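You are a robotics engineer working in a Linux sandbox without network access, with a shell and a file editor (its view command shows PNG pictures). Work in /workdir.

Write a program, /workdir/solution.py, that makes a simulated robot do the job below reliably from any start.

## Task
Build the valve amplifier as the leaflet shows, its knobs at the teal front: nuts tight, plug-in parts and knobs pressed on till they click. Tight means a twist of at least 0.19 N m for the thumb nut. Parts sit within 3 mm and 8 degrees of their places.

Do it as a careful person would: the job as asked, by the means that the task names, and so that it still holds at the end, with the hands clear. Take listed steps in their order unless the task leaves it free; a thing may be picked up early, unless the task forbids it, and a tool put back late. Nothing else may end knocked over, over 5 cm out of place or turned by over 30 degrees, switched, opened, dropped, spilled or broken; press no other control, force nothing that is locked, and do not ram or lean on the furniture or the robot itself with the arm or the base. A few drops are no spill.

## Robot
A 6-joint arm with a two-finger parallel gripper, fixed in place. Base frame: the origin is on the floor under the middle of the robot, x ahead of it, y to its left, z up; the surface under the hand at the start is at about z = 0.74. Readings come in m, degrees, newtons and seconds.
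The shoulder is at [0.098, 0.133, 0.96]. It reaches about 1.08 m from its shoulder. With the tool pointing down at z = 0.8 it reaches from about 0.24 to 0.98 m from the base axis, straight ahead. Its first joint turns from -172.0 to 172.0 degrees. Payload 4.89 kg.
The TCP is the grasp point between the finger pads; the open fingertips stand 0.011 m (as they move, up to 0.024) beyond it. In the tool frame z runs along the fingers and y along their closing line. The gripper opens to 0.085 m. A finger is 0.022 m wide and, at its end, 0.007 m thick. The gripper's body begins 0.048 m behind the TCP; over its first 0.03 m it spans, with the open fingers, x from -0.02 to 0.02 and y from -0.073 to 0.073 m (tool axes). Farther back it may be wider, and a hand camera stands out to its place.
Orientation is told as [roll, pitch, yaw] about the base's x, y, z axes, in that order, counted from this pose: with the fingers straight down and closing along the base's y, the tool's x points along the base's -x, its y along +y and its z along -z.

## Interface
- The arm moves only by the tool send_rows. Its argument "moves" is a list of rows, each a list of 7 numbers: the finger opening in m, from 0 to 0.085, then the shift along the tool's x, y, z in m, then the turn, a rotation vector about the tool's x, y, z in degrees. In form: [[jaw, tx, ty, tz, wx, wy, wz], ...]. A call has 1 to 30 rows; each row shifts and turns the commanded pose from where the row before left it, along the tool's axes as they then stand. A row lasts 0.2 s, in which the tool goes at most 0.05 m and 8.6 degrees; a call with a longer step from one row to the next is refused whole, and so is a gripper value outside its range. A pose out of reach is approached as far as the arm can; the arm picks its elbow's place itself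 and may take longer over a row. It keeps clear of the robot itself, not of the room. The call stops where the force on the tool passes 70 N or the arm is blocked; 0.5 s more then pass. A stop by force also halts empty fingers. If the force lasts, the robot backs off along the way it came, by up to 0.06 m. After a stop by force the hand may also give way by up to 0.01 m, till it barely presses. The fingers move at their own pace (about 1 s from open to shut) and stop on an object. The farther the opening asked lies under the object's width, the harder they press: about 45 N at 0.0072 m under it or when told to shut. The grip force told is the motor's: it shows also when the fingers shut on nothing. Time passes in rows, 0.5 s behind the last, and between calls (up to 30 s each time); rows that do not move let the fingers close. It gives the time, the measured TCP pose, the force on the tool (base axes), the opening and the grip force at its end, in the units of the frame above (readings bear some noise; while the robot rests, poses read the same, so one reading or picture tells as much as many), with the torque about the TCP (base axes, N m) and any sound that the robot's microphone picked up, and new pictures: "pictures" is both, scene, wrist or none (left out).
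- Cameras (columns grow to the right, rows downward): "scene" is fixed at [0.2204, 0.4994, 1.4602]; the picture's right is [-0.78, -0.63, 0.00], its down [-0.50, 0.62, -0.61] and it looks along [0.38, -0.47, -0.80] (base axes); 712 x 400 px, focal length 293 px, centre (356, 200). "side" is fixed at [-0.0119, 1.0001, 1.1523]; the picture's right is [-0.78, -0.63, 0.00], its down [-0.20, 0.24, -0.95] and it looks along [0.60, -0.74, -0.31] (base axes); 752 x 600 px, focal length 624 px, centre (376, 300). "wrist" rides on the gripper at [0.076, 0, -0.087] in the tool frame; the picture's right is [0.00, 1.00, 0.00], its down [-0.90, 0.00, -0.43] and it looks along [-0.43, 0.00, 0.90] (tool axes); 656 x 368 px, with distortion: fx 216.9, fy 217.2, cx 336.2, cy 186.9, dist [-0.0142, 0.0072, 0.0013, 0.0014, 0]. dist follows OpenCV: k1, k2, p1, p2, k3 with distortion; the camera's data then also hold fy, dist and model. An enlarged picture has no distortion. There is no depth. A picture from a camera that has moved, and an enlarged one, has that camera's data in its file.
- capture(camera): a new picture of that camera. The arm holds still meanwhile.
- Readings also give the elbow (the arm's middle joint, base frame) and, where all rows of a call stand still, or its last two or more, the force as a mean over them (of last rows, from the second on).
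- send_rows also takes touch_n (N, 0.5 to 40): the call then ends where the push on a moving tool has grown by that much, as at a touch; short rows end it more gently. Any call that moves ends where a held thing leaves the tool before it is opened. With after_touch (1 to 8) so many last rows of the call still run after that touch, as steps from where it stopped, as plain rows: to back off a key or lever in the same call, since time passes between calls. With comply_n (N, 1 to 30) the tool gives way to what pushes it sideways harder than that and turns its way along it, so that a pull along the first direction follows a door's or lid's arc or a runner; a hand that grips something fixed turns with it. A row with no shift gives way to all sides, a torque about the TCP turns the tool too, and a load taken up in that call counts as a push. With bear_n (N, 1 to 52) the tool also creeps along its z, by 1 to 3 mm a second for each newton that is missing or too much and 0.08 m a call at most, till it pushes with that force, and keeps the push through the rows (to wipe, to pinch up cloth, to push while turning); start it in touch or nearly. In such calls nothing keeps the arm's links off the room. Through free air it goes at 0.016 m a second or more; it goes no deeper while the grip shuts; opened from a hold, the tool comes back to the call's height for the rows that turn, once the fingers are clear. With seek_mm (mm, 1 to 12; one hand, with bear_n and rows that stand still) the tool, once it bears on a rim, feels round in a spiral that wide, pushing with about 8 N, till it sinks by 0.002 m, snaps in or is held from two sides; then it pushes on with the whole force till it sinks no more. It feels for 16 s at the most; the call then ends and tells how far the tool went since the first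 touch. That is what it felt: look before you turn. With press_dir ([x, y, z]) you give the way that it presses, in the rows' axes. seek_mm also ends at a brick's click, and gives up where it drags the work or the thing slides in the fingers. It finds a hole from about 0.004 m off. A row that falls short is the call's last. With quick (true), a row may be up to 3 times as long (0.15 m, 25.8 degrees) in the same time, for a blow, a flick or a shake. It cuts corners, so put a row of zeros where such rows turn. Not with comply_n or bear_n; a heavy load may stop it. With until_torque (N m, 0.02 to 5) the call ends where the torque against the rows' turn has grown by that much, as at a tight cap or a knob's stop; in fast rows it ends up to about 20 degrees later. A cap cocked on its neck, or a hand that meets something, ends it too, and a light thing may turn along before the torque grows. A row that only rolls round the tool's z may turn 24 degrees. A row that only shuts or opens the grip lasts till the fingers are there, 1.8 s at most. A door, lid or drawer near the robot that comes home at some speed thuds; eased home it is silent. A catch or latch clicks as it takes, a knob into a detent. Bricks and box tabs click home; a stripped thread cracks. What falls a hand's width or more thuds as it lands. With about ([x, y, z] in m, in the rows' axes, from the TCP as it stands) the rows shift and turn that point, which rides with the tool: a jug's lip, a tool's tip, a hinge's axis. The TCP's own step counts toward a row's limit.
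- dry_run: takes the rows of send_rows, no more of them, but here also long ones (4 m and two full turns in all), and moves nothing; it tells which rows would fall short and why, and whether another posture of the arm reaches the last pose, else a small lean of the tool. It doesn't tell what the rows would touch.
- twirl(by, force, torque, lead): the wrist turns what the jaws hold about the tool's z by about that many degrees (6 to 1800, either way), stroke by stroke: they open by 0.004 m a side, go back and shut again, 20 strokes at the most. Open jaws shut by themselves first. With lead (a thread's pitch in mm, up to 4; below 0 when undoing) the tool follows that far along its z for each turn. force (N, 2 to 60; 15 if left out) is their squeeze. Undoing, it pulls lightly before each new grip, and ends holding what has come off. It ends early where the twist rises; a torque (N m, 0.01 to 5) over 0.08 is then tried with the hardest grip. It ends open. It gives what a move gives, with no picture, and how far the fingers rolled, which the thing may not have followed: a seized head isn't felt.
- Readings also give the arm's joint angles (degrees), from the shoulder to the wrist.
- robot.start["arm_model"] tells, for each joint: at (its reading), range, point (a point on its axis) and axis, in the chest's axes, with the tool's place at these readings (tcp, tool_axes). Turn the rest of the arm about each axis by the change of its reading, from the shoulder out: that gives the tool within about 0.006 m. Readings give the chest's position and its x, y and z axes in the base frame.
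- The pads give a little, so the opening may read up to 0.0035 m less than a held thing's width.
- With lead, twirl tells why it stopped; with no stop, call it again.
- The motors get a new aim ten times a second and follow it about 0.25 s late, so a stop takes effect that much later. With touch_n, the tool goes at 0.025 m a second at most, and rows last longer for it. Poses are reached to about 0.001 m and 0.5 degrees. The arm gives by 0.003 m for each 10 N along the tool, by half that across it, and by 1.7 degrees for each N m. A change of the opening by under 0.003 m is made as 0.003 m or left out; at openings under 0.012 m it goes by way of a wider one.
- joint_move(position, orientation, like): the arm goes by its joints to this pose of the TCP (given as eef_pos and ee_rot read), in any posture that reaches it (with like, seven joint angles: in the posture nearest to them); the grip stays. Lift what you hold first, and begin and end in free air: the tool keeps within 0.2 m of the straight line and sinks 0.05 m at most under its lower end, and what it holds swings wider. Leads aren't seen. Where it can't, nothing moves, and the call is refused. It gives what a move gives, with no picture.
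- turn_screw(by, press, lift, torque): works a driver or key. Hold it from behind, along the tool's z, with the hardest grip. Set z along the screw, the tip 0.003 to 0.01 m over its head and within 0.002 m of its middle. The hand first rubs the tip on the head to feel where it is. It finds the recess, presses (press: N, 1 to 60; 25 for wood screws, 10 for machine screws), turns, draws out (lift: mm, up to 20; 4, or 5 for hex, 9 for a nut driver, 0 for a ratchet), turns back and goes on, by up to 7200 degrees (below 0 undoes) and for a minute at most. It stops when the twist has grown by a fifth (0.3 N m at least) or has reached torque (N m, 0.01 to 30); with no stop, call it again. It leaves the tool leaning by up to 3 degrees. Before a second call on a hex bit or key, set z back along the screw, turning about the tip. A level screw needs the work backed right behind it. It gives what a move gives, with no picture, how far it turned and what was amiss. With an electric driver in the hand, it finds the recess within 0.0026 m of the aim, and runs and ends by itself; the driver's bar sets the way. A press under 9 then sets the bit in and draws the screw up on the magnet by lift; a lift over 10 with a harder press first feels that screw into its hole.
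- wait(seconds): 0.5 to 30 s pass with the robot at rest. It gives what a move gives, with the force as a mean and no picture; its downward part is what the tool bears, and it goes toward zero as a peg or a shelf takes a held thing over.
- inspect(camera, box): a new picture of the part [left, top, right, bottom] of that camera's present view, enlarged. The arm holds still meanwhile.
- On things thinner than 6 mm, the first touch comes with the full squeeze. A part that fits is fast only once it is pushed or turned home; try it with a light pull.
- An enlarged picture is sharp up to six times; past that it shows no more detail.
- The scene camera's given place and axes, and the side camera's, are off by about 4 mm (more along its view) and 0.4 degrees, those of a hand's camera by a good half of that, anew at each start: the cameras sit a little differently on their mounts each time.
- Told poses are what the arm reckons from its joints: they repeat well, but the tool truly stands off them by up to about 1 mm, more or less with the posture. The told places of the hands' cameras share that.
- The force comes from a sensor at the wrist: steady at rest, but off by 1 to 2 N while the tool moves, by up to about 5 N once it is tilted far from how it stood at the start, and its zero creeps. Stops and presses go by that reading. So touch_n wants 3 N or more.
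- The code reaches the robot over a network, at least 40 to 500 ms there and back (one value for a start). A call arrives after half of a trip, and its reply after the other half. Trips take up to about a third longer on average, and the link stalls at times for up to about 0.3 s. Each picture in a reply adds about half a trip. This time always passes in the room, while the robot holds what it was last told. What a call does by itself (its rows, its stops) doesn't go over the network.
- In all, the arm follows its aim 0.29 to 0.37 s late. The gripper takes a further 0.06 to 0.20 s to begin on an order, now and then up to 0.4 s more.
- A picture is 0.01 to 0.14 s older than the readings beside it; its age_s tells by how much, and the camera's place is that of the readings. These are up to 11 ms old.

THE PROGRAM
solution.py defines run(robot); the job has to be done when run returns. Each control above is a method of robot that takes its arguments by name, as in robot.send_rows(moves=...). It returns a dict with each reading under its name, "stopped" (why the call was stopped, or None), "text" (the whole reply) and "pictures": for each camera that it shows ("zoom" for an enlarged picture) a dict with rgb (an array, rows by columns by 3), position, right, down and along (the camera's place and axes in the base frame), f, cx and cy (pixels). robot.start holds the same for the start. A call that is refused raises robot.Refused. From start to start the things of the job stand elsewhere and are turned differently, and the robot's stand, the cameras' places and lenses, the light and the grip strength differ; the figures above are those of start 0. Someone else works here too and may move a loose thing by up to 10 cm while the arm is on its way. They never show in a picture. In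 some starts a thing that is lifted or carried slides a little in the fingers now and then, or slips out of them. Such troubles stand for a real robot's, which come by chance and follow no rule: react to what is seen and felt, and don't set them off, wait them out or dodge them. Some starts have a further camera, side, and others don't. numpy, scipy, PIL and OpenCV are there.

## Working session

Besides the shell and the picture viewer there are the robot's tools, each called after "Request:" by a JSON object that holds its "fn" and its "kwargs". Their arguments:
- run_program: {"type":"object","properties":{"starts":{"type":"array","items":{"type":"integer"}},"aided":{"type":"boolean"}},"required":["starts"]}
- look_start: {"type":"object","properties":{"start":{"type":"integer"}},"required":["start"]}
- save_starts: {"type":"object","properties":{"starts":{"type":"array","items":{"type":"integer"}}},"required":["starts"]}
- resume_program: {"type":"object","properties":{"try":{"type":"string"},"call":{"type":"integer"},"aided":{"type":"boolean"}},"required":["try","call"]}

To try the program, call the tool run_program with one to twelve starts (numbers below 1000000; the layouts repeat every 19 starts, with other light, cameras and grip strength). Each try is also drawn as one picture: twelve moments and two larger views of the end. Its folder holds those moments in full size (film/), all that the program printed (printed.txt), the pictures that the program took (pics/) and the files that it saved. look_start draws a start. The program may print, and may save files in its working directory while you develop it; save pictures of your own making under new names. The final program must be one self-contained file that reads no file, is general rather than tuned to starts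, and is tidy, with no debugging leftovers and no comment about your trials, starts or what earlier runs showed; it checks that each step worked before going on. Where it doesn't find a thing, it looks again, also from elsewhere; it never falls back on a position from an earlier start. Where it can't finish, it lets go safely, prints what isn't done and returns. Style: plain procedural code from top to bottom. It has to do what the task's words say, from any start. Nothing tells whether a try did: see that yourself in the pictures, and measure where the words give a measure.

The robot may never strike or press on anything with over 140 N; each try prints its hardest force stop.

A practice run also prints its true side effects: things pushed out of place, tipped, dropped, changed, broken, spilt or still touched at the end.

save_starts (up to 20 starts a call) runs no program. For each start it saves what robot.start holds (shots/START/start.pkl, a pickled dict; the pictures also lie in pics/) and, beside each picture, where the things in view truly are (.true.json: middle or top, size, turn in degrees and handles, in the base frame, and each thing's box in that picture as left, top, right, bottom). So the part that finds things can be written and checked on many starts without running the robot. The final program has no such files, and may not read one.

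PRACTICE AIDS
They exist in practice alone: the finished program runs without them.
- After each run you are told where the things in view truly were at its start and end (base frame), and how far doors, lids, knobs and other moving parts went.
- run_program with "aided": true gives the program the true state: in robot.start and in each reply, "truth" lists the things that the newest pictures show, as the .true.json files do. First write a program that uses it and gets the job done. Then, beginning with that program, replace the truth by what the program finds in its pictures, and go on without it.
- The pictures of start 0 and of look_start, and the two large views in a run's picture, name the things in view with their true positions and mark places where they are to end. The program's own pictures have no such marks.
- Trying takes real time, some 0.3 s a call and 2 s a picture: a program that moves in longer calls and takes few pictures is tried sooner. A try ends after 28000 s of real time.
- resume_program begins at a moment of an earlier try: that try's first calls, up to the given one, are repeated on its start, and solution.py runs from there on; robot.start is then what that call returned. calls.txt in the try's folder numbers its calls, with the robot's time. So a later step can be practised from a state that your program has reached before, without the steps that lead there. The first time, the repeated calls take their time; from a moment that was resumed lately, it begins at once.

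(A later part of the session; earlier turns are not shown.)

```bash
cd /workdir; cat dev/p5_plan.py
```

```text
# ---------------------------------------------------------------- keeping clear

@functools.lru_cache(500)
def outline(key):
    """Points on the edges of a shape, the middle of these and their greatest distance from it."""
    points = edges(np.frombuffer(key).reshape(-1, 7), 4 * MM)[0]
    middle = (points.min(0) + points.max(0)) / 2
    return points, middle, np.linalg.norm(points - middle, axis=1).max()


def gap(shape, T, others):
    """The least distance from a shape to the others, up to 30 mm."""
    points, middle, radius = outline(shape.tobytes())
    least, back = 30 * MM, inv(T)
    for other, U in others:
        theirs, centre, size = outline(other.tobytes())
        relative = back @ U
        if distance(shape, apply(relative, [centre]))[0] < size + least:
            mine = apply(inv(relative), points)
            mine = mine[np.linalg.norm(mine - centre, axis=1) < size + least]
            least = min(least, distance(shape, apply(relative, theirs)).min(), distance(other, mine).min(initial=1))
    return least


def lowest(shape, T):
    """How high the lowest point of a shape is above the table."""
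    return apply(T, outline(shape.tobytes())[0])[:, 2].min() - S['table']


def standing(*left_out):
    """All that stands on the table."""
    return [(SOLID[t['kind']], t['T']) for t in S['things'] if all(t is not o for o in left_out)] + S['clutter'] + S['rests']


def arm_room(T, others):
    """The room round the forearm and wrist; below zero where the pose can't be taken."""
    arm = solve_arm(T)
    if arm is None:
        return -1.0
    return min([(arm[1][:, 2] - S['table']).min()] + [distance(shape, apply(inv(U), arm[1])).min() for shape, U in others]) - 0.085


def room(T, opening, others):
    """The room round the hand and arm in a pose."""
    links = arm_room(T, others)
    if links < 0:
        return links
    hand = hand_shape(round(opening, 4))
    return min(links, lowest(hand[2:], T) - 2 * MM, gap(hand[:6], T, others), gap(hand[6:], T, others) - 4 * MM)


def moving_bodies():
    """The hand and what it holds, in the tool frame."""
    if S['held'] is None:
        return [(hand_shape(OPEN), np.eye(4))]
    return [(hand_shape(round(S['width'], 3)), np.eye(4)), (SOLID[S['held']['kind']], S['grip'])]


def route(A, B):
    """Poses that rise from A, swing over everything and come down to B, or None."""
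    bodies, others = moving_bodies(), standing(S['held'])
    near = np.linalg.norm((A - B)[:2, 3]) < 0.02 and np.linalg.norm(turn_of(inv(A) @ B)) < 10
    for height in (0.0, 0.05, 0.07, 0.1, 0.14, 0.2, 0.3)[0 if near else 1 if S['held'] else 3:]:
        ends = [raised(T, max(0, height - min(lowest(shape, T @ G) for shape, G in bodies))) for T in (A, B)]
        way = sweep(*ends)
        if way is None or any(arm_room(P, others) < -0.01 for P in itertools.dropwhile(lambda P: not solve_arm(P), way)):
            continue
        checked = [P for one, other in zip([ends[0]] + way, way) for P in between(one, other, 0.02, 10)]
        if all(min(gap(shape, P @ G, others), lowest(shape, P @ G)) > (0.003 if near else 0.015) for P in checked for shape, G in bodies):
            return between(A, ends[0]) + way + between(ends[1], B)
    return None


def move(poses, jaw=None, **options):
    """Drive through the poses; it is trouble if the part in the hand is lost or something is in the way."""
    reply = send(poses, None if S['held'] else jaw, **options)
    if S['held'] and (reply['width'] < max(S['width'] - 5 * MM, S['width'] / 3) or 'left the tool' in str(reply['stopped'])):
        thing, S['held'] = S['held'], None
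        thing['T'] = S['tool'] @ S['grip']
        send([S['aim']], S['width'] + 8 * MM)
        forget(thing)
        raise Trouble(f"the {thing['kind']} slipped out of the fingers")
    if reply['stopped'] and not options:
        raise Trouble('the move was stopped: ' + reply['stopped'])
    return reply


def arrived(T):
    return np.linalg.norm((S['tool'] - T)[:3, 3]) < 4 * MM


def detour(A, B):
    """A route by way of a pose nearer to the robot, or None."""
    for radius, height in ((0.55, 0.25), (0.65, 0.3)):
        outward = heading(A[:3, 3] + B[:3, 3] - 2 * S['shoulder'])
        via = hand_pose(apply(yawed((*S['shoulder'][:2], S['table']), outward), (radius, 0, height)), outward)
        if (first := route(A, via)) and (second := route(via, B)):
            return first + second
    return None


def travel(goal, jaw=None):
    """Go to a pose over the top of things."""
    way = route(S['aim'], goal) or detour(S['aim'], goal)
    if way is None:
        raise Trouble('there is no free way')
    move(way, jaw)
    if not arrived(goal):
        raise Trouble('the arm fell short of its aim')


def forget(thing):
    """The thing is no longer where it was thought to be."""
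    S['things'] = [other for other in S['things'] if other is not thing]
    S['lost'][thing['kind']] = middle_of(thing['kind'], thing['T'])
    S['refuted'].append(thing)


# ---------------------------------------------------------------- looking

# Turns and leans of the hand that show a thing from three sides.
AROUND = ((-70, 0), (0, 30), (70, 0))


def shoot(frame):
    """An enlarged picture of this part of the wrist camera's view."""
    picture = S['robot'].inspect(camera='wrist', box=[int(v) for v in frame])['pictures']['zoom']
    S['looks'] += 1
    change = inv(S['tool'] @ S['mount']) @ told_camera(picture)
    S['mount'] = S['mount'] @ pose(change[:3, 3] / S['looks'], turn_of(change) / S['looks'])
    return make_view(picture, True) | {'frame': frame, 'stock': [dict(thing) for thing in S['things']]}


def look(point, size):
    """An enlarged wrist picture of what lies within size of a point."""
    lens = S['lens']
    local = apply(inv(S['tool'] @ S['mount'] @ S['twist']), point)
    middle = local[:2] / local[2] * lens['f'] + (lens['cx'], lens['cy'])
    whole = np.array(lens['rgb'].shape[1::-1])
    half = np.minimum(max(45, size * lens['f'] / local[2]), whole / 2)
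    middle = np.clip(middle, half, whole - half)
    return shoot(np.r_[middle - half, middle + half])


def look_at(thing, margin=15 * MM):
    points, middle, radius = outline(SOLID[thing['kind']].tobytes())
    return look(apply(thing['T'], middle), radius + margin)


def viewpoint(point, yaw, lean, height, slant=20):
    """The hand's pose that puts the camera this high above a point, which then lies slant degrees off the tool's z."""
    T = hand_pose((0, 0, 0), yaw, lean)
    ray = T[:3, :3] @ (-np.sin(np.radians(slant)), 0, np.cos(np.radians(slant)))
    return at(T, point + ray * height / ray[2] - (T @ S['mount'])[:3, 3])


def go_to_see(point, poses, others):
    """Go to the first of the poses that can be taken and from which the point is in sight."""
    for T in poses:
        eye = (T @ S['mount'])[:3, 3]
        blocked = any(hidden(shape, apply(inv(U), point[None]), apply(inv(U), eye))[0] for shape, U in others)
        if not blocked and room(T, OPEN, standing()) > 8 * MM and (way := route(S['aim'], T)):
            move(way, OPEN)
            if arrived(T):
                return True
    return False


def views_of(thing, turns, height, margin=15 * MM):
    """Pictures of a thing with the hand turned in these ways, as far as the arm can get there."""
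    point, views = middle_of(thing['kind'], thing['T']), []
    outward = heading(point - S['shoulder'])
    for turn, lean in turns:
        poses = [viewpoint(point, outward + turn, lean, height), viewpoint(point, outward + turn / 2, 15, height + 0.04),
                 viewpoint(point, outward + turn / 6, 30, height), viewpoint(point, outward + turn / 10, 45, height)]
        if thing['seat'] is None and go_to_see(point, poses, standing(thing)) or go_to_see(point, poses, []):
            views.append(look_at(thing, margin))
    if not views:
        if thing['seat'] is None:
            forget(thing)
        raise Trouble(f"no view of the {thing['kind']} is within reach")
    return views


# ---------------------------------------------------------------- choosing grasps

def spare():
    """How much wider than a part the fingers open, and the room that they must keep from other things."""
    return (4 * MM, 0.3 * MM) if S['cramped'] else (10 * MM, 1.5 * MM)


def upright(T):
    return squared_up(T) == UPRIGHT


def squared_up(T):
    """The turn that lays a part on the face on which it lies most nearly."""
    axis = np.abs(T[2, :3]).argmax()
    return {0: (0, -90 * np.sign(T[2, 0]), 0), 1: (90 * np.sign(T[2, 1]), 0, 0), 2: UPRIGHT if T[2, 2] > 0 else UPSIDE_DOWN}[axis]


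def grasps(kind, T, leans):
    """Ways to hold a part as it lies: the hand's pose in the part's frame and the width."""
    for x, y, tip, *widths in GRIP[kind]:
        top = SOLID[kind][:, 4].max()
        if upright(T):
            angles = range(0, 360, 15 if kind in ROUND else 10 if kind == 'board' else 90)
            ways = [(yawed((0, 0, 0), a)[:3, 0], widths[a // 90 % 2]) for a in angles]
            up, point = UP, np.array([x, y, tip + 7]) * MM
        else:
            up, point = np.round(pose(turn=squared_up(T))[2, :3]), np.array([0, 0, top / 2])
            sizes = (*np.multiply(widths, MM), top)
            ways = [(sign * np.eye(3)[k], sizes[k] / MM) for k in range(3) for sign in (-1, 1) if up[k] == 0]
        shifts = [(x * MM, 0, -z * MM) for x in (0, -5, 5, -10, 10) for z in (0, 4)] if S['cramped'] else [(0, 0, 0)]
        for (closing, width), lean, shift in itertools.product(ways, leans, shifts):
            G = np.eye(4)
            G[:3, :3] = np.array([np.cross(up, closing), closing, -up]).T
            G = at(G, point) @ pose(shift, (0, lean, 0)) @ pose((0, 0, 7 * MM - fingertip(width * MM)))
            yield G, width * MM


def clear_of_floor(kind, G, width, T, goal):
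    """Shift a grasp so that the pads stay above what the part rests on. At the goal, a nut may fall the last bit."""
    for attitude, margin in ((T, 2.2 * MM), (goal, -1.5 * MM if kind == 'nut' and not upright(goal) else 2.2 * MM)):
        up = np.round(pose(turn=squared_up(attitude))[2, :3])
        pads = apply(G, outline(hand_shape(round(width, 4))[:2].tobytes())[0])
        floor = (outline(SOLID[kind].tobytes())[0] @ up).min() if kind not in BIG else 0
        G = at(G, G[:3, 3] + up * max(0, floor + margin - (pads @ up).min()))
    return G


def bite(kind, G, width):
    """How far the pads reach past a part's axis."""
    if kind in BIG:
        return 11 * MM
    bottom, top = SHAPE[kind][0, 3:5] if kind in ROUND else SOLID[kind][0, 3:5] + (5 * MM, -5 * MM)
    x, _, z = apply(inv(G), np.linspace(bottom + MM, top - MM, 20)[:, None] * UP).T
    return np.minimum(11 * MM - np.abs(x), fingertip(width) - z).max()


def drawn_back(T, G, distance):
    """The hand's pose before a grasp: as nearly above the part at T as the plane of the pads allows."""
    hand, up = T @ G, T[:3, 2] if upright(T) else UP
    return at(hand, hand[:3, 3] + distance * unit(up - (up @ hand[:3, 1]) * hand[:3, 1]))


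def roomy_grasps(thing, T, goal, leans):
    """The grasps with room for the hand, for a part that lies at T and is to end the same way up as the goal."""
    kind, others, (wider, least) = thing['kind'], standing(thing), spare()
    for G, width in grasps(kind, T, leans):
        G = clear_of_floor(kind, G, width, T, goal)
        level = abs((goal @ G)[2, 1]) < 0.2 and (goal @ G)[2, 2] < -0.5
        if level and bite(kind, G, width) > 1.2 * MM and solve_arm(raised(T @ G, 0.1)) and solve_arm(drawn_back(T, G, 0.06)):
            own = gap(hand_shape(round(width + wider, 4)), T @ G, [(SOLID[kind], T)]) if kind in BIG else 1
            if own > least and (free := min(room(T @ G, width + wider, others), 2 * own)) > least:
                yield G, width, free


def turning(T):
    """How far the wrist is turned from its middle in a pose, from 0 to 1."""
    return abs(wrap(heading(T[:3, 1]) - 90 - heading(T[:3, 3] - S['shoulder']))) / 180


def plan(thing, goals, leans):
    """The best grasp that takes a part to one of the goals, which come with a cost each: grasp, width and goal."""
    T, others, options = thing['T'], standing(thing), []
    for G, width, free in roomy_grasps(thing, T, goals[0][0], leans) if goals else []:
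        effort = 12 * MM / free + 4 * MM / bite(thing['kind'], G, width) + 20 * width + 200 * (T @ G)[2, 3]
        effort += S['doubt'] * S['dice'].random() + 0.2 * turning(T @ G)
        options += [(cost + effort + 8 * (2 + (T @ G)[2, 2] + (goal @ G)[2, 2]) + 0.2 * turning(goal @ G), G, width, goal)
                    for goal, cost in goals]
    best, rooms = (np.inf,), {}
    for cost, G, width, goal in sorted(options, key=lambda option: option[0]):
        if cost + 0.4 > best[0]:
            break
        key = np.round(goal @ G + 1e-6, 3).tobytes(), width
        if key not in rooms:
            rooms[key] = room(goal @ G, width + 4 * MM, others) if solve_arm(raised(goal @ G, 0.09)) else -1
        if rooms[key] > 1.5 * MM and cost + 12 * MM / rooms[key] < best[0]:
            best = cost + 12 * MM / rooms[key], G, width, goal
    return best[1:] or None


def free_poses(thing, turn, near, step=20):
    """Poses on the bare table, well within reach, in which a thing can rest turned so; each with a cost."""
    kind, others = thing['kind'], standing(thing)
    need = 0.07 if kind in BIG else 0.04
    spots = np.argwhere(S['bare'][::8, ::8] > need) * 8 * CELL + S['corner']
    spots = np.c_[spots, np.full(len(spots), S['table'])]
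    clear = np.min([distance(shape, apply(inv(U), spots + 0.01 * UP)) for shape, U in others], 0)
    radius = np.linalg.norm((spots - S['shoulder'])[:, :2], axis=1)
    costs = 4 * np.linalg.norm(spots - near, axis=1) + 0.04 / np.clip(clear - need + 0.02, 0.01, 0.08) + 3 * np.abs(radius - 0.6)
    rest, rim = resting(kind, turn), outline(SOLID[kind][:1].tobytes())[0]
    goals, taken = [], []
    for k in np.argsort(costs):
        if clear[k] > need and 0.36 < radius[k] < 0.86 and all(np.linalg.norm(spots[k] - spot) > 0.06 for spot in taken):
            poses = [yawed(spots[k], yaw) @ rest for yaw in range(0, 360, step)]
            if kind in BIG:
                poses = [T for T in poses if read_map('bare', apply(T, rim)).all() and gap(SOLID[kind], T, others) > 8 * MM]
            cost = costs[k] + S['doubt'] * S['dice'].random()
            goals += [(T, cost) for T in poses]
            taken += [spots[k]] if poses else []
        if len(taken) == 12:
            break
    return goals


def next_move(thing, seat):
    """Grasp, width, goal and whether that is the seat; if not, it is a pose on the table that brings the part nearer to it."""
    kind, T = thing['kind'], thing['T']
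    slight, tipping = (-15, 15, -23, 23, -30, 30), (-55, -45, -35, 35, 45, 55)
    any_lean = (0, *slight, -37, 37, -45, 45)
    on_table = lambda turn, step=20: free_poses(thing, turn, (T[:3, 3] + seat[:3, 3]) / 2, step)
    if upright(T):
        turns = range(0, 360, 15) if kind in ROUND else (0, 180) if kind == 'regulator' else (0,)
        seats = [(seat @ yawed((0, 0, 0), turn), 0) for turn in turns]
        seats = seats if kind in BIG or T[2, 2] > 0.985 else []
        direct = plan(thing, seats, (0, *slight) if kind in BIG else (0,))
        aside = None if direct else plan(thing, on_table(UPRIGHT), any_lean)
        direct = direct or (None if aside else plan(thing, seats, any_lean))
    elif squared_up(T) == UPSIDE_DOWN:
        direct, aside = None, (plan(thing, on_table(ON_SIDE), tipping) or plan(thing, on_table(ON_END), tipping)
                               or plan(thing, on_table(UPSIDE_DOWN), any_lean))
    else:
        direct, aside = None, plan(thing, on_table(UPRIGHT), tipping)
        if not aside:
            inward = [(goal, cost) for goal, cost in on_table(squared_up(T), 30) if goal[:3, 2] @ unit(S['shoulder'] - goal[:3, 3]) > 0]
            aside = plan(thing, [(goal, cost) for goal, cost in inward if any(
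                free > 6 * MM for _, _, free in roomy_grasps(thing, goal, seat, (-45, 45)))], any_lean)
    return (*direct, True) if direct else (*aside, False) if aside else None


def odd_grasps(kind, T):
    """Grasps of a small part at any angle and off its middle: cost, the hand's pose and the width."""
    grid = np.mgrid[-25:26, -25:26, -1:70].reshape(3, -1).T * MM
    skin = apply(T, grid[np.abs(distance(SOLID[kind], grid) + 0.25 * MM) < 0.55 * MM])
    for yaw, lean, x, z in itertools.product(range(0, 360, 10), (0, -20, 20, -35, 35), range(-15, 16, 5), (-5, -1, 2, 5)):
        tips = hand_pose(middle_of(kind, T), yaw, lean) @ pose((x * MM, 0, -z * MM))
        points = apply(inv(tips), skin)
        depth = np.minimum(11 * MM - np.abs(points[:, 0]), -points[:, 2])
        if depth.max() > 2 * MM and tips[2, 3] - 11 * MM * abs(tips[2, 0]) > skin[:, 2].min() + MM:
            held = points[depth > 0]
            low, high = held[:, 1].min(), held[:, 1].max()
            taper = (np.ptp(points[depth > -2 * MM, 1]) - np.ptp(points[depth > 2 * MM, 1])) / (4 * MM)
            skew = held[held[:, 1] < low + MM].mean(0) - held[held[:, 1] > high - MM].mean(0)
            cost = taper + 3 * np.hypot(skew[0], skew[2]) / (high - low + MM) + 40 * (high - low) + abs(lean) / 200
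            yield cost, tips @ pose((0, (low + high) / 2, -fingertip(high - low))), high - low


def rescue(thing):
    """For a small part that is hemmed in: an odd grasp, its width and a goal on the table, or None."""
    kind, T, others, options = thing['kind'], thing['T'], standing(thing), []
    for cost, hand, width in odd_grasps(kind, T) if kind not in BIG else ():
        if cost < 2.8 and solve_arm(raised(hand, 0.1)) and (free := room(hand, width + spare()[0], others)) > -MM:
            options.append((cost + 2 * MM / (free + 2 * MM) + 0.1 * S['doubt'] * S['dice'].random(), inv(T) @ hand, width))
    goals = sorted(free_poses(thing, turn_of(T), T[:3, 3], 30), key=lambda item: item[1] + np.linalg.norm((item[0] - T)[:3, :3]))
    for (_, G, width), (goal, _) in itertools.product(sorted(options, key=lambda option: option[0])[:10], goals):
        if solve_arm(raised(goal @ G, 0.09)) and room(goal @ G, width + 16 * MM, others) > MM:
            return G, width, goal, False
    return None
```

```bash
cd /workdir; cat dev/p6_find.py
```

```text
# ---------------------------------------------------------------- colours

# Ranges of hue (degrees), saturation and brightness (the table's is 1).
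COLOURS = {
    'table': (192, 218, 0.22, 0.5, 0.35, 9), 'tape': (42, 70, 0.13, 0.4, 0.9, 9), 'green': (85, 165, 0.1, 1, 0.1, 9),
    'teal': (155, 194, 0.2, 1, 0.15, 9), 'navy': (208, 240, 0.5, 1, 0.15, 9), 'yellow': (38, 65, 0.4, 1, 0.2, 9),
    'orange': (10, 35, 0.5, 1, 0.3, 9), 'wood': (22, 42, 0.25, 0.6, 0.4, 9), 'red': (330, 370, 0.25, 1, 0.05, 9),
    'dark': (0, 360, 0, 1, 0, 0.42), 'grey': (0, 360, 0, 0.2, 0.2, 9), 'metal': (0, 360, 0, 0.2, 0.42, 9),
    'dull': (0, 360, 0, 0.2, 0.2, 1.15), 'paper': (0, 90, 0, 0.35, 0.7, 9), 'bright': (0, 360, 0, 1, 1.15, 9),
}
# The colours of which a part always shows some, and its further colours.
PAINT = {
    'chassis': ('grey', ''), 'board': ('green', ''), 'plate': ('dark', ''), 'holder': ('wood', 'dull'), 'hem': ('grey', 'tape'),
    'capacitor': ('yellow', 'metal bright'), 'transformer': ('navy paper', 'metal'), 'regulator': ('red', 'dark'),
    'relay': ('orange', ''), 'sleeve': ('metal', 'dark'), 'nut': ('yellow', 'bright dark'), 'knob': ('grey', 'dark'),
    'valve': ('metal', 'dark'),
}
# A colour that the part must show, and where: this tells its ends or its front and back apart.
MARKS = {kind: (colour, np.array(prisms)) for kind, (colour, prisms) in {
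    'chassis': ('teal', [box(0, -63.4, 10.6, 10.6, 180, 0.4), box(0, -64.8, 4, 8, 180, 0.4)]),
    'board': ('navy', [box(x, y, 9.6, 9.6, 12, 12) for x, y in SHAFTS]),
    'plate': ('teal', [box(0, -59, 0, 0, 180, 0.5)]),
    'capacitor': ('dark', [rod(0, 0, 20, 20, 22.2)]),
    'transformer': ('paper metal', [box(0, 0, 28.5, 28.5, 30, 19)]),
    'regulator': ('red', [box(0, 0, 13, 26, 15.9, 29.9), box(0, 0, 20, 29.1, 3, 29.9)]),
}.items()}


def table_colour(rgb):
    """The median of a picture's table-blue pixels, or None if it shows few."""
    red, green, blue = rgb[::3, ::3].reshape(-1, 3).T + 3.0
    table = (blue > 1.28 * red) & (blue < 2.3 * red) & (blue > 1.04 * green) & (green > 1.12 * red)
    return np.median(np.c_[red, green, blue][table], 0) if table.mean() > 0.04 else None


def coloured(view, names):
    """Which pixels have one of the named colours. The table serves as the colour chart."""
    if 'hsv' not in view:
        table = table_colour(view['rgb'])
        S['tint'] = S['tint'] if table is None else table
        view['hsv'] = cv2.cvtColor(np.float32((view['smooth'] ** 2 - 7) * (0.638, 0.844, 1) / S['tint']), cv2.COLOR_RGB2HSV)
    hue, saturation, value = np.moveaxis(view['hsv'], 2, 0)
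    for name in set(names.split()) - set(view):
        h0, h1, s0, s1, v0, v1 = COLOURS[name]
        view[name] = ((hue - h0) % 360 <= h1 - h0) & (saturation >= s0) & (saturation <= s1) & (value >= v0) & (value < v1)
    return np.float32(np.any([view[name] for name in names.split()], 0))


def colours_of(kind, ground):
    """The colours that tell a part from this ground."""
    return ' '.join(name for name in ' '.join(PAINT[kind]).split() if name not in ground.split())


def share_of(names, points, views, others=()):
    """The share of the points that show these colours, where they are in sight."""
    shown = []
    for view in views:
        seen = points[in_sight(view, points, others)]
        shown += list(sample(coloured(view, names), project(view, seen)[0])) if len(seen) else []
    return np.sum(shown) / (len(shown) + 5)


def stripes(T, view):
    """How strongly the place of a valve's pins is striped lengthwise."""
    across = unit(np.cross(T[:3, 2], camera_of(view)[:3, 3] - T[:3, 3]))
    grid = T[:3, 3] + np.linspace(MM, 8 * MM, 29)[:, None, None] * T[:3, 2] + np.linspace(-7 * MM, 7 * MM, 29)[:, None] * across
    patch = np.log(sample(view['smooth'], project(view, grid)[0]).mean(2))
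    return np.abs(np.diff(patch.mean(0))).mean() - np.abs(np.diff(patch.mean(1))).mean()


def mark_seen(kind, T, views):
    """How much of a part's mark shows where this pose puts it. Pins that don't show are likeliest underneath."""
    if kind == 'valve':
        return np.clip(sum(stripes(T, view) / len(views) for view in views) / 0.015 - 1.5, 0, 1) + 0.3 * T[2, 2]
    if kind not in MARKS:
        return 0.0
    colour, prisms = MARKS[kind]
    core = SHAPE[kind] - np.array([0, 0, 0, -1, 1, 1, 1]) * 0.8 * MM
    return share_of(colour, apply(T, edges(prisms, MM)[0]), views, [(core, T)])


def paint_seen(kind, T, views, others=()):
    """How surely a part's main colour shows where this pose puts it, from 0 to 1."""
    points, middle, _ = outline(SOLID[kind][:1].tobytes())
    points = np.vstack([middle + k * (points - middle) for k in (0.4, 0.85)])
    return min(1, 3 * share_of(PAINT[kind][0], apply(T, points), views, others))


# ---------------------------------------------------------------- finding things

# Maps of the table have cells of this size and reach this far from the middle of the kit.
CELL, SPAN = 2 * MM, 0.6
COMPASS = np.array([(np.cos(angle), np.sin(angle)) for angle in np.arange(12) * np.pi / 6])


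def covered(view, others):
    """Which pixels the outlines of these shapes enclose."""
    mask = np.zeros(view['rgb'].shape[:2], np.float32)
    for shape, T in others:
        pixels, depth = project(view, apply(T, outline(shape.tobytes())[0]))
        if (depth > 0.03).any():
            hull = cv2.convexHull(np.int32(pixels[depth > 0.03]))
            cv2.polylines(cv2.fillConvexPoly(mask, hull, 1), [hull], True, 1, 7)
    return mask


def unhidden(view, others=()):
    """Which pixels show neither the hand nor one of the others."""
    rows, columns = view['rgb'].shape[:2]
    if 'open' not in view:
        pixels = np.mgrid[4:columns - 3:8, 4:rows - 3:8].T
        free = in_sight(view, locate(view, pixels, S['table']).reshape(-1, 3), border=0).reshape(pixels.shape[:2])
        view['open'] = cv2.resize(cv2.erode(np.float32(free), None), (columns, rows), interpolation=cv2.INTER_NEAREST)
    return view['open'] * (1 - covered(view, others))


def from_above(views, paints, corner, cells, height, others=()):
    """Maps of a level plane: for each paint the share of the views that show it there, and last how many see it."""
    maps = np.zeros((len(paints) + 1, cells, cells), np.float32)
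    plane = np.array([[0, CELL, corner[0]], [CELL, 0, corner[1]], [0, 0, height], [0, 0, 1]])
    for view in views:
        mask = unhidden(view, others)
        lens = np.array([[view['f'], 0, view['centre'][0]], [0, view['f'], view['centre'][1]], [0, 0, 1]])
        for total, image in zip(maps, [coloured(view, names) * mask for names in paints] + [mask]):
            total += cv2.warpPerspective(image, lens @ (inv(camera_of(view)) @ plane)[:3], (cells, cells),
                                         flags=cv2.WARP_INVERSE_MAP | cv2.INTER_LINEAR)
    return [*(maps[:-1] / np.maximum(maps[-1], 0.5)), maps[-1]]


def resting(kind, turn):
    """A part's pose when it rests on the origin, turned so."""
    T = pose(turn=turn)
    points = apply(T, outline(SOLID[kind].tobytes())[0])
    return at(T, -np.r_[(points.min(0) + points.max(0))[:2] / 2, points[:, 2].min()])


def candidates(kind, turn, views, centre, half, floor, most, others=(), ground='table tape'):
    """Poses in which a part's colours and outline stand out from the ground in the views, each with a score."""
    rest = resting(kind, turn)
    body = SOLID[kind][:1]
    top = apply(rest, outline(body.tobytes())[0])[:, 2].max()
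    level = top / 2 + 2 * MM if kind in ROUND and not abs(rest[2, 2]) > 0.9 else top - 0.5 * MM
    corner, cells = np.asarray(centre[:2]) - half, int(2 * half / CELL)
    own, bare = from_above(views, (colours_of(kind, ground), ground), corner, cells, floor + level, others)[:2]
    reach = int(outline(body.tobytes())[2] / CELL) + 6
    grid = np.mgrid[-reach:reach + 1, -reach:reach + 1].reshape(2, -1).T * CELL
    yaws = [0] if kind in ROUND and abs(rest[2, 2]) > 0.9 else range(0, 180, 5 if reach > 25 else 15)
    mean = lambda image, mask: cv2.filter2D(image, -1, np.float32(mask / mask.sum()), borderType=cv2.BORDER_CONSTANT)
    scores = []
    for yaw in yaws:
        points = apply(inv(yawed((0, 0, 0), yaw) @ rest), np.c_[grid, np.full(len(grid), level)])
        outside = distance(body, points).reshape(2 * reach + 1, -1)
        scores.append(mean(own, outside < 0) + mean(0.5 * (bare - own), (outside > 2 * MM) & (outside < 8 * MM)) - 0.5)
    best = np.max(scores, 0)
    peaks = np.argwhere((best == ndimage.maximum_filter(best, 9)) & (best > 0.2))
    peaks = sorted(peaks, key=lambda p: -best[tuple(p)])[:most]
    return [(best[i, j], yawed((*(corner + CELL * np.array([i, j])), floor), yaws[np.argmax([s[i, j] for s in scores])]) @ rest)
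            for i, j in peaks]


def middle_of(kind, T):
    return apply(T, outline(SOLID[kind].tobytes())[1])


def flips(kind, T):
    """The poses that have about the same outline."""
    rim, middle, _ = outline(SOLID[kind][:1].tobytes())
    turns = ([(0, 0, 180)] if kind in BIG else [(90, 0, 0), (180, 0, 0), (270, 0, 0)] if kind in BLOCKS
             else [] if kind in ('sleeve', 'holder') or kind == 'knob' and abs(T[2, 2]) < 0.5 else [(180, 0, 0)])
    poses = [T @ pose(middle) @ pose(turn=turn) @ pose(-middle) for turn in turns]
    return [T] + [raised(U, 0 if kind in BIG else apply(T, rim)[:, 2].min() - apply(U, rim)[:, 2].min()) for U in poses]


def settle(kind, T, views, reach=4 * MM, others=(), either_way=True, close=False):
    """Fit a resting part to the views. Gives the pose and a score."""
    on_table = lowest(SOLID[kind], T) < 2 * MM and np.abs(T[2, :3]).max() > 0.9995
    level = kind not in ('board', 'plate') and (on_table or close and len(views) == 1)
    slack = (reach / MM, reach / MM, 0, 0, 0, 8) if level else (reach / MM, reach / MM, 4, 3, 3, 5)
    results = []
    for start in flips(kind, T) if either_way else [T]:
        fits = [fit(SHAPE[kind], start, views, slack, reach, others)]
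        if close and kind not in BIG:
            fits.append(fit(SHAPE[kind], slide_onto_edges(SHAPE[kind], start, views, 6 * MM, others), views, slack, MM, others))
        fitted, score = max(fits, key=lambda result: result[1])
        results.append((score + 0.4 * mark_seen(kind, fitted, views), fitted, score))
    return max(results, key=lambda result: result[0])[1:]


def floor_under(point):
    """The height of the table, or of a large part that lies under a point."""
    decks = [(SOLID[thing['kind']][0], thing['T']) for thing in S['things'] if thing['kind'] in BIG]
    tops = [apply(T, (x, y, deck[4]))[2] for deck, T in decks for x, y, _ in [apply(inv(T), point)] if abs(x) < deck[5] and abs(y) < deck[6]]
    return max([S['table']] + [top for top in tops if top < point[2]])


def laid(kind, T):
    """The pose in which a part comes to rest from this one on the level floor under it."""
    centre, up = middle_of(kind, T), T[:3, :3] @ pose(turn=squared_up(T))[2, :3]
    T = pose(centre, unit(np.cross(up, UP) + 1e-9) * np.degrees(np.arccos(min(1, up[2])))) @ pose(-centre) @ T
    return raised(T, floor_under(centre) - S['table'] - lowest(SOLID[kind], T))


def silhouette(view, paint, point, radius):
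    """A picture that is 0.5 on these colours, -0.5 off them and 0 where that can't be seen; small gaps are closed."""
    size = min(radius, 0.025) * view['f'] / project(view, point)[1]
    disc = cv2.getStructuringElement(cv2.MORPH_ELLIPSE, (2 * round(0.1 * size) + 1,) * 2)
    mask = (cv2.morphologyEx(coloured(view, paint), cv2.MORPH_CLOSE, disc) - 0.5) * unhidden(view)
    return cv2.GaussianBlur(np.pad(mask[1:-1, 1:-1], 1), (0, 0), 0.05 * size)


def contrast(mask, pixels, margin):
    """For each group of pixels, how much more the mask holds inside their hull than just outside it."""
    hub = pixels.mean(1, keepdims=True)
    corners = np.take_along_axis(pixels, (pixels @ COMPASS.T).argmax(1)[..., None], 1) - hub
    sides = np.roll(corners, -1, 1) - corners
    rim = np.concatenate([corners + along * sides for along in (0.17, 0.5, 0.83)], 1)
    values = sum(weight * sample(mask, hub + scale * rim) for scale, weight in ((0.5, 0.5), (1 - margin, 1), (1 + margin, -1)))
    return np.average(values, 1, np.tile(np.linalg.norm(sides, axis=2) + 1e-6, 3))


def outline_poses(kind, point, views, paint, climbers=48, steps=16):
    """Poses at any slant near a point in which a part's outline meets that of the colours, by a random search; the best first."""
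    _, middle, radius = outline(SOLID[kind][:1].tobytes())
    body, dice = edges(SOLID[kind][:1], radius / 2)[0] - middle, S['dice']
    masks = [silhouette(view, paint, point, radius) for view in views]
    centres, floor = np.tile(point, (climbers, 1)), S['table'] if kind in BIG else floor_under(point)
    turns = Rotation.from_rotvec(dice.normal(0, (0.2, 0.2, 2) if kind in BIG else 2, (climbers, 3)))
    for size in np.geomspace(0.3, 0.015, 30):
        noise = dice.normal(0, size, (climbers * steps, 6)) * (np.arange(climbers * steps) % steps > 0)[:, None]
        parents = np.repeat(np.arange(climbers), steps)
        centres, turns = centres[parents] + 0.6 * radius * noise[:, :3], Rotation.from_rotvec(noise[:, 3:]) * turns[parents]
        points = centres[:, None] + body @ turns.as_matrix().transpose(0, 2, 1)
        afloat = (points[..., 2].min(1) - floor) / radius
        misfit = np.maximum(-afloat, 0.2 * np.minimum(afloat, 1)) + 0.02 * np.linalg.norm(centres - point, axis=1) / radius
        misfit -= sum(contrast(mask, project(view, points)[0], size + 0.02) for view, mask in zip(views, masks))
        misfit = misfit.reshape(climbers, steps)
        best = (np.arange(climbers) * steps + misfit.argmin(1))[np.argsort(misfit.min(1))]
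        centres, turns = centres[best], turns[best]
    return [unrolled(kind, pose(centre, turn) @ pose(-middle)) for centre, turn in zip(centres, turns.as_rotvec(degrees=True))]


def unrolled(kind, T):
    """The pose of a round part, spun about its axis till its y axis is level. A sleeve's ends are alike."""
    if kind == 'sleeve' and T[2, 2] < 0:
        T = T @ pose((0, 0, SOLID[kind][0, 4]), UPSIDE_DOWN)
    return T @ yawed((0, 0, 0), heading(-T[2])) if kind in ROUND else T


def in_sockets(point):
    """The poses near a point of a valve that has fallen into a free socket: upright, or leaning on the rim of the plate's hole."""
    valves = [(SOLID['valve'], thing['T']) for thing in mounted() if thing['kind'] == 'valve']
    pivots = [S['chassis'] @ pose(np.array([x, y, 50]) * MM) for x, y in SOCKETS]
    tilts = [pose((0, 0, -17 * MM))] + [yawed((0, 0, 0), yaw) @ pose(turn=(0, 16, 0)) @ pose((0, 0, -13.5 * MM))
                                        for yaw in range(0, 360, 15)]
    return [pivot @ tilt for pivot in pivots for tilt in tilts
            if np.linalg.norm((pivot[:3, 3] - point)[:2]) < 0.04 and not overlaps('valve', pivot, valves)]


def settle_askew(kind, T, views, others=()):
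    """Fit a part that may lie at any slant near this pose: first to its colours, then to the edges."""
    point, middle = middle_of(kind, T), outline(SOLID[kind].tobytes())[1]
    poses = outline_poses(kind, point, views, colours_of(kind, PAINT[top_deck()['kind']][0]))[:24:3]
    poses += [laid(kind, U) for U in [T] + poses[:4]]
    fits = [settle(kind, start, views, 6 * MM if kind in BIG else 3 * MM, others) for start in poses]
    fits += [settle(kind, start, views, 1.5 * MM, others, False) for start in in_sockets(point) if kind == 'valve']
    if kind not in BIG and max(score for _, score in fits) < 0.55:
        poses = [yawed(S['dice'].normal(point, 5 * MM), yaw) @ pose(turn=turn) @ pose(-middle)
                 for turn in ATTITUDES[kind][:2] + [ON_SIDE] for yaw in range(0, 180, 2)]
        fits += [result for start in poses if (result := settle(kind, start, views, 5 * MM, others))[1] > 0.55]
    T, score = max(fits, key=lambda result: result[1] + 0.05 * (np.abs(result[0][2, :3]).max() > 0.999))
    return unrolled(kind, T), score


def showing(views, point, most=3):
    """The views that show a point best."""
    good = [view for view in views if in_sight(view, point[None], border=20)[0]]
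    return sorted(good, key=lambda view: np.linalg.norm(camera_of(view)[:3, 3] - point) / view['f'])[:most]


def overlaps(kind, T, others):
    points = np.vstack([middle_of(kind, T), (apply(T, outline(SOLID[kind][:1].tobytes())[0][::7]) + middle_of(kind, T)) / 2])
    return any(distance(shape, apply(inv(U), points)).min() < 0 for shape, U in others)


def missing(kind):
    return COUNT[kind] - sum(thing['kind'] == kind for thing in S['things'])


def doubted(kind, T):
    """How often a part of this kind was looked for in vain in this pose."""
    return sum(old['kind'] == kind and np.abs(np.abs(old['T'][2, :3]) - np.abs(T[2, :3])).max() < 0.3
               and np.linalg.norm(middle_of(kind, old['T']) - middle_of(kind, T)) < 10 * MM for old in S['refuted'])


def merit_of(kind, T, views, score):
    """A score, less for a pose in which the part's colour is wanting or in which it was looked for in vain."""
    return score - 0.4 * (1 - paint_seen(kind, T, views, standing() if kind not in BIG else ())) - 0.15 * doubted(kind, T)


def likely_poses(kind, turns, views, centre, half, floor, others):
    """Where the views may show a part of this kind: merits and poses."""
    found = []
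    for turn in turns:
        for match, T in candidates(kind, turn, views, centre, half, S['table'] + floor, COUNT[kind] + 6, others):
            near = showing(views, middle_of(kind, T))
            if near and not overlaps(kind, T, others) and (kind not in BLOCKS + ROUND or read_map('workplace', middle_of(kind, T))):
                T, score = settle(kind, T, near, 6 * MM if kind in BIG else 4 * MM, either_way=kind in (*MARKS, 'relay', 'valve'))
                found.append((merit_of(kind, T, near, score + 0.6 * match) - 0.3 * np.linalg.norm((T[:3, 3] - centre)[:2]), kind, T))
    return sorted(found, key=lambda item: -item[0])


def mark_changes(kind, view, earlier):
    """Give a view the colour 'fresh': a part's colours where an earlier picture from the same place showed something else."""
    rows, columns = view['rgb'].shape[:2]
    before = sample(earlier['smooth'], project(earlier, locate(view, np.mgrid[:columns, :rows].T, S['table'] + 0.03))[0])
    before *= np.median(view['smooth'] / before, (0, 1))
    change = np.maximum(view['smooth'] - cv2.dilate(before, None), cv2.erode(before, None) - view['smooth'])
    homes = covered(view, [(SOLID[kind], old['T']) for old in earlier['stock'] if old['kind'] == kind])
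    moved = [thing for thing in S['things'] if not any(
        old['kind'] == thing['kind'] != kind and np.linalg.norm((old['T'] - thing['T'])[:3, 3]) < 8 * MM for old in earlier['stock'])]
    view['open'] = unhidden(view, [(prism[None], thing['T']) for thing in moved for prism in SOLID[thing['kind']]])
    view['fresh'] = ((change.max(2) > 0.5) | (homes > 0)) & (coloured(view, ' '.join(PAINT[kind])) * view['open'] > 0)
    view['main'] = view['fresh'] & (coloured(view, PAINT[kind][0]) > 0)
    return view


def spots(kind, views):
    """Where the views agree that a part's colours have turned up: merits and points, the best first."""
    levels, blur = S['table'] + np.arange(8, 105, 6) * MM, SOLID[kind][0, 5:].min() / 2 / CELL
    votes = []
    for level in levels:
        fresh, main, count = from_above(views, ('fresh', 'main'), S['corner'], len(S['bare']), level)
        votes.append(cv2.GaussianBlur((fresh + main) / 2 * count / (count + 0.5), (0, 0), blur) - 0.5 * (level - S['table']))
    best, found = np.max(votes, 0) * S['workplace'], []
    for i, j in np.argwhere((best == ndimage.maximum_filter(best, 15)) & (best > 0.08)):
        point = np.r_[S['corner'] + CELL * np.array([i, j]), levels[np.argmax([vote[i, j] for vote in votes])]]
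        misses = sum(old['kind'] == kind and np.linalg.norm(middle_of(kind, old['T']) - point) < 0.015 for old in S['refuted'])
        found.append((best[i, j] * 0.7 ** misses, point))
    return sorted(found, key=lambda item: -item[0])


def search(kinds, views, centre, half, attitudes=3):
    """Look in the views for the missing parts of these kinds and add the likeliest to the things."""
    found, taken = [], [(SOLID[thing['kind']], thing['T']) for thing in S['things'] if thing['kind'] == 'valve']
    for kind in filter(missing, kinds):
        floor = 12 * MM if kind in ('board', 'plate') else 0
        others = [(SOLID[thing['kind']], thing['T']) for thing in S['things'] if thing['kind'] in BIG] if kind in BIG else standing()
        found += likely_poses(kind, ATTITUDES[kind][:attitudes], views, centre, half, floor, others)
        found += poses_in_holder(views) if kind == 'valve' else []
    for merit, kind, T in sorted(found, key=lambda item: -item[0]):
        if missing(kind) > 0 and merit > 0.7 and not overlaps(kind, T, taken):
            taken.append((SOLID[kind], T))
            S['things'].append({'kind': kind, 'T': T, 'seat': None, 'known': attitudes == 1 and kind in ('sleeve', 'nut', 'knob', 'valve')})
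            log('found', kind, merit, T)


def holes():
    """The poses of valves in their holder."""
    return [thing['T'] @ pose((x * MM, 0, 5 * MM)) for thing in S['things'] if thing['kind'] == 'holder' for x in (-27, 27)]


def poses_in_holder(views):
    """Where the views may show a valve in its holder: merits and poses."""
    found = [(fit(SHAPE['valve'], T, showing(views, T[:3, 3]), (1, 1, 0, 0, 0, 0), 2 * MM, standing())[1], T) for T in holes()]
    return [(merit_of('valve', T, views, score + (0.5 if mounted() else 1)), 'valve', T) for score, T in found]


def settle_in_holder(T, views):
    """Fit a valve that stands in the holder by way of the holder, which shows better than glass. Else gives None."""
    for k, hole in enumerate(holes()):
        if np.linalg.norm((T - hole)[:3, 3]) < 6 * MM and T[2, 2] > 0.995:
            holder = next(thing for thing in S['things'] if thing['kind'] == 'holder')
            holder['T'] = settle('holder', holder['T'], views, others=standing(holder))[0]
            return fit(SHAPE['valve'], holes()[k], views, (0.5, 0.5, 0, 0, 0, 0), MM, [(SOLID['holder'], holder['T'])])
    return None


def find_leaflet(views, centre):
    """The leaflet as an obstacle. It leans away from the parts and is found by its lower edge."""
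    fits = []
    sheet = np.c_[np.mgrid[-0.2:0.2:0.02, 0.01:0.2:0.02].reshape(2, -1).T, np.zeros(200)]
    for match, T in candidates('hem', UPRIGHT, views, centre, SPAN, S['table'], 30, ground='table'):
        T = yawed(T[:3, 3], heading(T[:3, 0]) + (180 if apply(inv(T), centre)[1] > 0 else 0)) @ pose((0, -9 * MM, 0), (60, 0, 0))
        paper, table, ink = (share_of(names, apply(T, sheet), views) for names in ('grey tape', 'table', 'green'))
        if paper - 3 * table > 0.3 and ink > 0.02:
            T, score = fit(SHAPE['leaflet'], T, showing(views, T[:3, 3], 4), (15, 15, 0, 0, 0, 2), 12 * MM)
            fits.append((match + score + paper - 3 * table - 2 * np.linalg.norm(T[:3, 3] - centre), T))
    return [(SOLID['leaflet'], T) for _, T in sorted(fits, key=lambda item: -item[0])[:1]]


def map_table(views, centre):
    """Note where the table is bare, and where it ends or lies under large things that are not of the kit."""
    corner, cells = centre[:2] - SPAN, int(2 * SPAN / CELL)
    bare, seen = from_above(views, ['table'], corner, cells, S['table'])
    share, count = from_above(views, ['table'], corner, cells, S['table'], standing())
    wide = ndimage.distance_transform_edt((share < 0.2) & ((count > 0.5) | (seen < 0.5))) * CELL > 30 * MM
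    S['corner'], S['bare'] = corner, ndimage.distance_transform_edt(bare > 0.3) * CELL
    S['workplace'] = ndimage.distance_transform_edt(~wide) * CELL > 33 * MM


def read_map(name, points):
    return ndimage.map_coordinates(S[name], ((np.atleast_2d(points)[:, :2] - S['corner']) / CELL).T, order=0)


def find_clutter(views):
    """What else than the kit stands on the table, as obstacles."""
    share, count = from_above(views, ['table tape'], S['corner'], len(S['bare']), S['table'] + 8 * MM, standing())
    blobs, clutter = ndimage.label(ndimage.binary_opening((share < 0.2) & (count > 0.5), iterations=2))[0], []
    for label, (rows, columns) in enumerate(ndimage.find_objects(blobs), 1):
        blob = blobs[rows, columns] == label
        if 120 * MM ** 2 < blob.sum() * CELL ** 2 < 0.012:
            height = 20 if ndimage.distance_transform_edt(np.pad(blob, 1)).max() * CELL < 14 * MM else 70
            strips = [box(2 * row + 2, run.start + run.stop - 1, 0, height, 6, 2 * (run.stop - run.start))
                      for row in range(0, len(blob), 3) for run, in ndimage.find_objects(ndimage.label(blob[row:row + 3].any(0))[0])]
            clutter.append((np.array(strips), pose((*(S['corner'] + CELL * np.array([rows.start, columns.start])), S['table']))))
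    return clutter
```

```bash
cd /workdir; cat /tmp/hem4.py; cat dev/p0_debug.py; cat dev/cs.py
```

```text
exec(open('/workdir/dev/cs.py').read())
import sys,time
snap_case=lambda *a:None
want=[(114,356),(146,631),(141,831),(147,910),(146,374),(129,1572),(135,367),(135,1236),(145,477),(149,176),(148,811),(143,822)]
ims=[]
for s,call in want[int(sys.argv[1])::2]:
    c=load_case(case_file(s,call)); th=c['thing']
    th=next(t for t in S['things'] if t is th or (t['kind']==th['kind'] and np.allclose(t['T'],th['T'])))
    if 'corner' not in S:
        S['corner']=S['centre'][:2]-SPAN; S['bare']=np.ones((600,600))
    confirm(th,c['views'],True); S['cramped']=True; t=time.time()
    r=rescue(th)
    if r:
        G,w,goal,_=r; H=th['T']@G
        cs=[k for k,h,ww in odd_grasps(th['kind'],th['T']) if np.allclose(h,H)]
        print(s,call,th['kind'],'w',round(w*1000,1),'room',round(room(H,w+4*MM,standing(th))*1000,1),'cost',np.round(cs,2),'lean',round(np.degrees(np.arccos(-H[2,2]))),np.round(apply(inv(H@pose((0,0,fingertip(w)))),middle_of(th['kind'],th['T']))*1000),round(time.time()-t),flush=True)
        for v in c['views'][::2]:
            ims.append(label(crop(overlay(v,[(SHAPE[th['kind']],th['T'],(0,255,255)),(hand_shape(w+4*MM)[:2],H,(255,0,255))],gain=1.3),v,middle_of(th['kind'],th['T']),0.045,280),f'{s}:{call}'))
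    else: print(s,call,'none',flush=True)
pickle.dump(ims,open(f'/tmp/ims{sys.argv[1]}.pkl','wb'))


# DEBUG BEGIN
import time
def _f(x):
    if isinstance(x, np.ndarray) and x.shape == (4, 4):
        return '<' + ' '.join(f'{v:.1f}' for v in x[:3, 3] * 1000) + '|' + ' '.join(f'{v:.1f}' for v in turn_of(x)) + '>'
    if isinstance(x, (np.ndarray, list, tuple)):
        return '[' + ' '.join(_f(v) for v in x) + ']'
    if isinstance(x, (float, np.floating)):
        return f'{x:.2f}' if abs(x) > 0.02 or x == 0 else f'{x:.4f}'
    return str(x)
def log(*a):
    with open('log.txt', 'a') as f:
        f.write(f"{S['reply'].get('clock', 0):6.0f} c{S.get('calls', 0)} " + ' '.join(_f(x) for x in a) + '\n')
    if a[0] in ('found', 'plan') and TRUTH and mounted():
        T = a[3] if a[0] == 'found' else min([t for t in S['things'] if t['kind'] == a[1] and t['seat'] is None], key=lambda t: t['known'] is False)['T']
        c = [t for l in TRUTH for t in l if a[1] in t['name']]
        if c and a[0] == 'found':
            t = min(c[::-1], key=lambda t: round(np.linalg.norm(middle_of(a[1], T) - t['centre']), 3))
            log('  truth', (middle_of(a[1], T) - t['centre']) / MM, {k: t[k] for k in t if k not in ('name', 'box', 'handles')})
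    if a[0] == 'trouble' and not isinstance(a[1], Trouble):
        import traceback
        log('EXC', traceback.format_exc())
    if a[0] in ('DONE', 'trouble'):
        import pickle
        pickle.dump(_state(), open(f"S_{S.get('calls', 0)}.pkl", 'wb'))
def _light(v): return {k: v[k] for k in ('call', 'frame', 'stock', 'tool', 'opening', 'earlier') if k in v}
def _state():
    return {k: [_light(v) for v in S[k]] if k in ('tiles', 'sights') else S[k] for k in S if k not in ('robot', 'reply', 'lens')}
def snap_pair(view, earlier): view['earlier'] = _light(earlier)
def snap_case(name, views, thing):
    import pickle
    if name == 'confirm' and (len(views) < 2 or not S['doubt']): return
    truth = [[t for t in l if thing['kind'] in t['name']] for l in TRUTH]
    pickle.dump(dict(S=_state(), views=[_light(v) for v in views], thing=thing, truth=truth), open(f"case_{S['calls']}_{name}.pkl", 'wb'))
_shoot = shoot
def shoot(frame): return _shoot(frame) | {'call': S['calls']}
def snap(name, view, items, others=()):
    S['snaps'] = S.get('snaps', 0) + 1
    im = np.clip(view['rgb'][..., ::-1] * 1.2, 0, 255).astype(np.uint8)
    for shape, T in items:
        p, w = visible_edges(shape, T, view, others)
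        if len(p) == 0: continue
        n, o, s = find_edges(view, apply(T, p), w @ T[:3, :3].T, 1.0)
        for (u, v), oo, ss in zip(project(view, apply(T, p))[0], o, s):
            cv2.circle(im, (int(u * 16), int(v * 16)), 14, (0, 255, 255) if abs(oo) < 1.3 and ss > .5 else (255, 0, 255), -1, cv2.LINE_AA, 4)
    cv2.imwrite(f"d{S['reply'].get('clock', 0):04.0f}_{S['snaps']}_{name}.jpg", im[::-1, ::-1])
def snap_face(face):
    S['snaps'] = S.get('snaps', 0) + 1
    cv2.imwrite(f"d{S['reply'].get('clock', 0):04.0f}_{S['snaps']}_face.jpg", np.clip(face[::-1] ** 2, 0, 255).astype(np.uint8))
INJECT = None
TRUTH = []
class _Count:
    def __init__(self, robot): self._r = robot
    def __getattr__(self, k):
        v = getattr(self._r, k)
        if k in ('start', 'Refused'): return v
        def call(**kw):
            r = INJECT(self._r, kw) if k == 'send_rows' and INJECT else v(**kw)
            if r.get('truth'): TRUTH.append(r['truth']); del TRUTH[:-14]
            S['calls'] = S.get('calls', 0) + 1
            odd = {q: r[q] for q in r if q not in ('eef_pos','ee_rot','contact_force','ft_torque','width','grip_force','joint angles','stopped','text','pictures','elbow','chest position','chest axes','truth','clock','mean force','fingers rolled','strokes') and not q.startswith(('joints allow','stopped in'))}
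            if r.get('stopped') and 'changed by as much' not in r['stopped']: odd['stopped'] = r['stopped']
            if odd and k != 'inspect': log('   !', k, str(odd)[:400])
            return r
        return call
_run = run
def run(robot):
    try:
        _run(_Count(robot))
    finally:
        log('cpu', time.process_time())
# DEBUG END
# dev: recovery cases of a run
exec(open('/workdir/dev/rv.py').read())
import os
np.set_printoptions(precision=3,suppress=True,linewidth=200)
_calls={}
def view_of(run,light):
    if run not in _calls:
        calls=[int(l.split()[0]) for l in open(f'/workdir/runs/{run}/calls.txt') if 'inspect' in l]
        fs=sorted(glob.glob(f'/workdir/runs/{run}/pics/*_zoom.png'),key=lambda f:int(f.split('/')[-1].split('_')[0]))
        _calls[run]=dict(zip(calls,fs))
    f=_calls[run][light['call']]
    j=json.load(open(f[:-3]+'json')); j['rgb']=cv2.imread(f)[...,::-1].copy()
    S['reply']={'width':light['opening']}
    return make_view(j,True)|{k:light[k] for k in ('call','frame','stock')}
def load_case(f):
    run=f.split('/')[-2]; c=pickle.load(open(f,'rb')); S.clear(); S.update(c['S']); c['run']=run
    c['light']=c['views']; c['views']=[view_of(run,l) for l in c['light']]
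    return c
def cases(pat,name):
    return sorted(glob.glob(f'/workdir/runs/{pat}/case_*_{name}.pkl'),key=lambda f:(f.split('/')[-2],int(f.split('_')[-2])))
def case_file(start,call):
    run=sorted(glob.glob(f'/workdir/runs/*_start{start}'))[-1]
    fs=sorted(glob.glob(run+'/case_*.pkl'),key=lambda f:abs(int(f.split('_')[-2])-call))
    return fs[0]
def overlay(view,items,others=(),gain=1.3):
    im=np.clip(view['rgb'][...,::-1]*gain,0,255).astype(np.uint8).copy()
    for shape,T,col in items:
        p,w=visible_edges(shape,T,view,others)
        if len(p):
            for u,v in project(view,apply(T,p))[0]: cv2.circle(im,(int(u*16),int(v*16)),14,col,-1,cv2.LINE_AA,4)
    return im
def crop(im,view,point,size,out=220):
    (u,v),d=project(view,point); r=size*view['f']/d
    M=np.array([[-out/2/r,0,out/2+u*out/2/r],[0,-out/2/r,out/2+v*out/2/r]])
    return cv2.warpAffine(im,M,(out,out),flags=cv2.INTER_AREA)
def sheet(ims,cols,path='/tmp/m.png'):
    ims=list(ims)
    while len(ims)%cols: ims.append(ims[0]*0)
    cv2.imwrite(path,np.vstack([np.hstack(ims[k:k+cols]) for k in range(0,len(ims),cols)]))
def label(im,t): cv2.putText(im,str(t),(2,12),0,0.42,(0,255,255),1,cv2.LINE_AA); return im
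```

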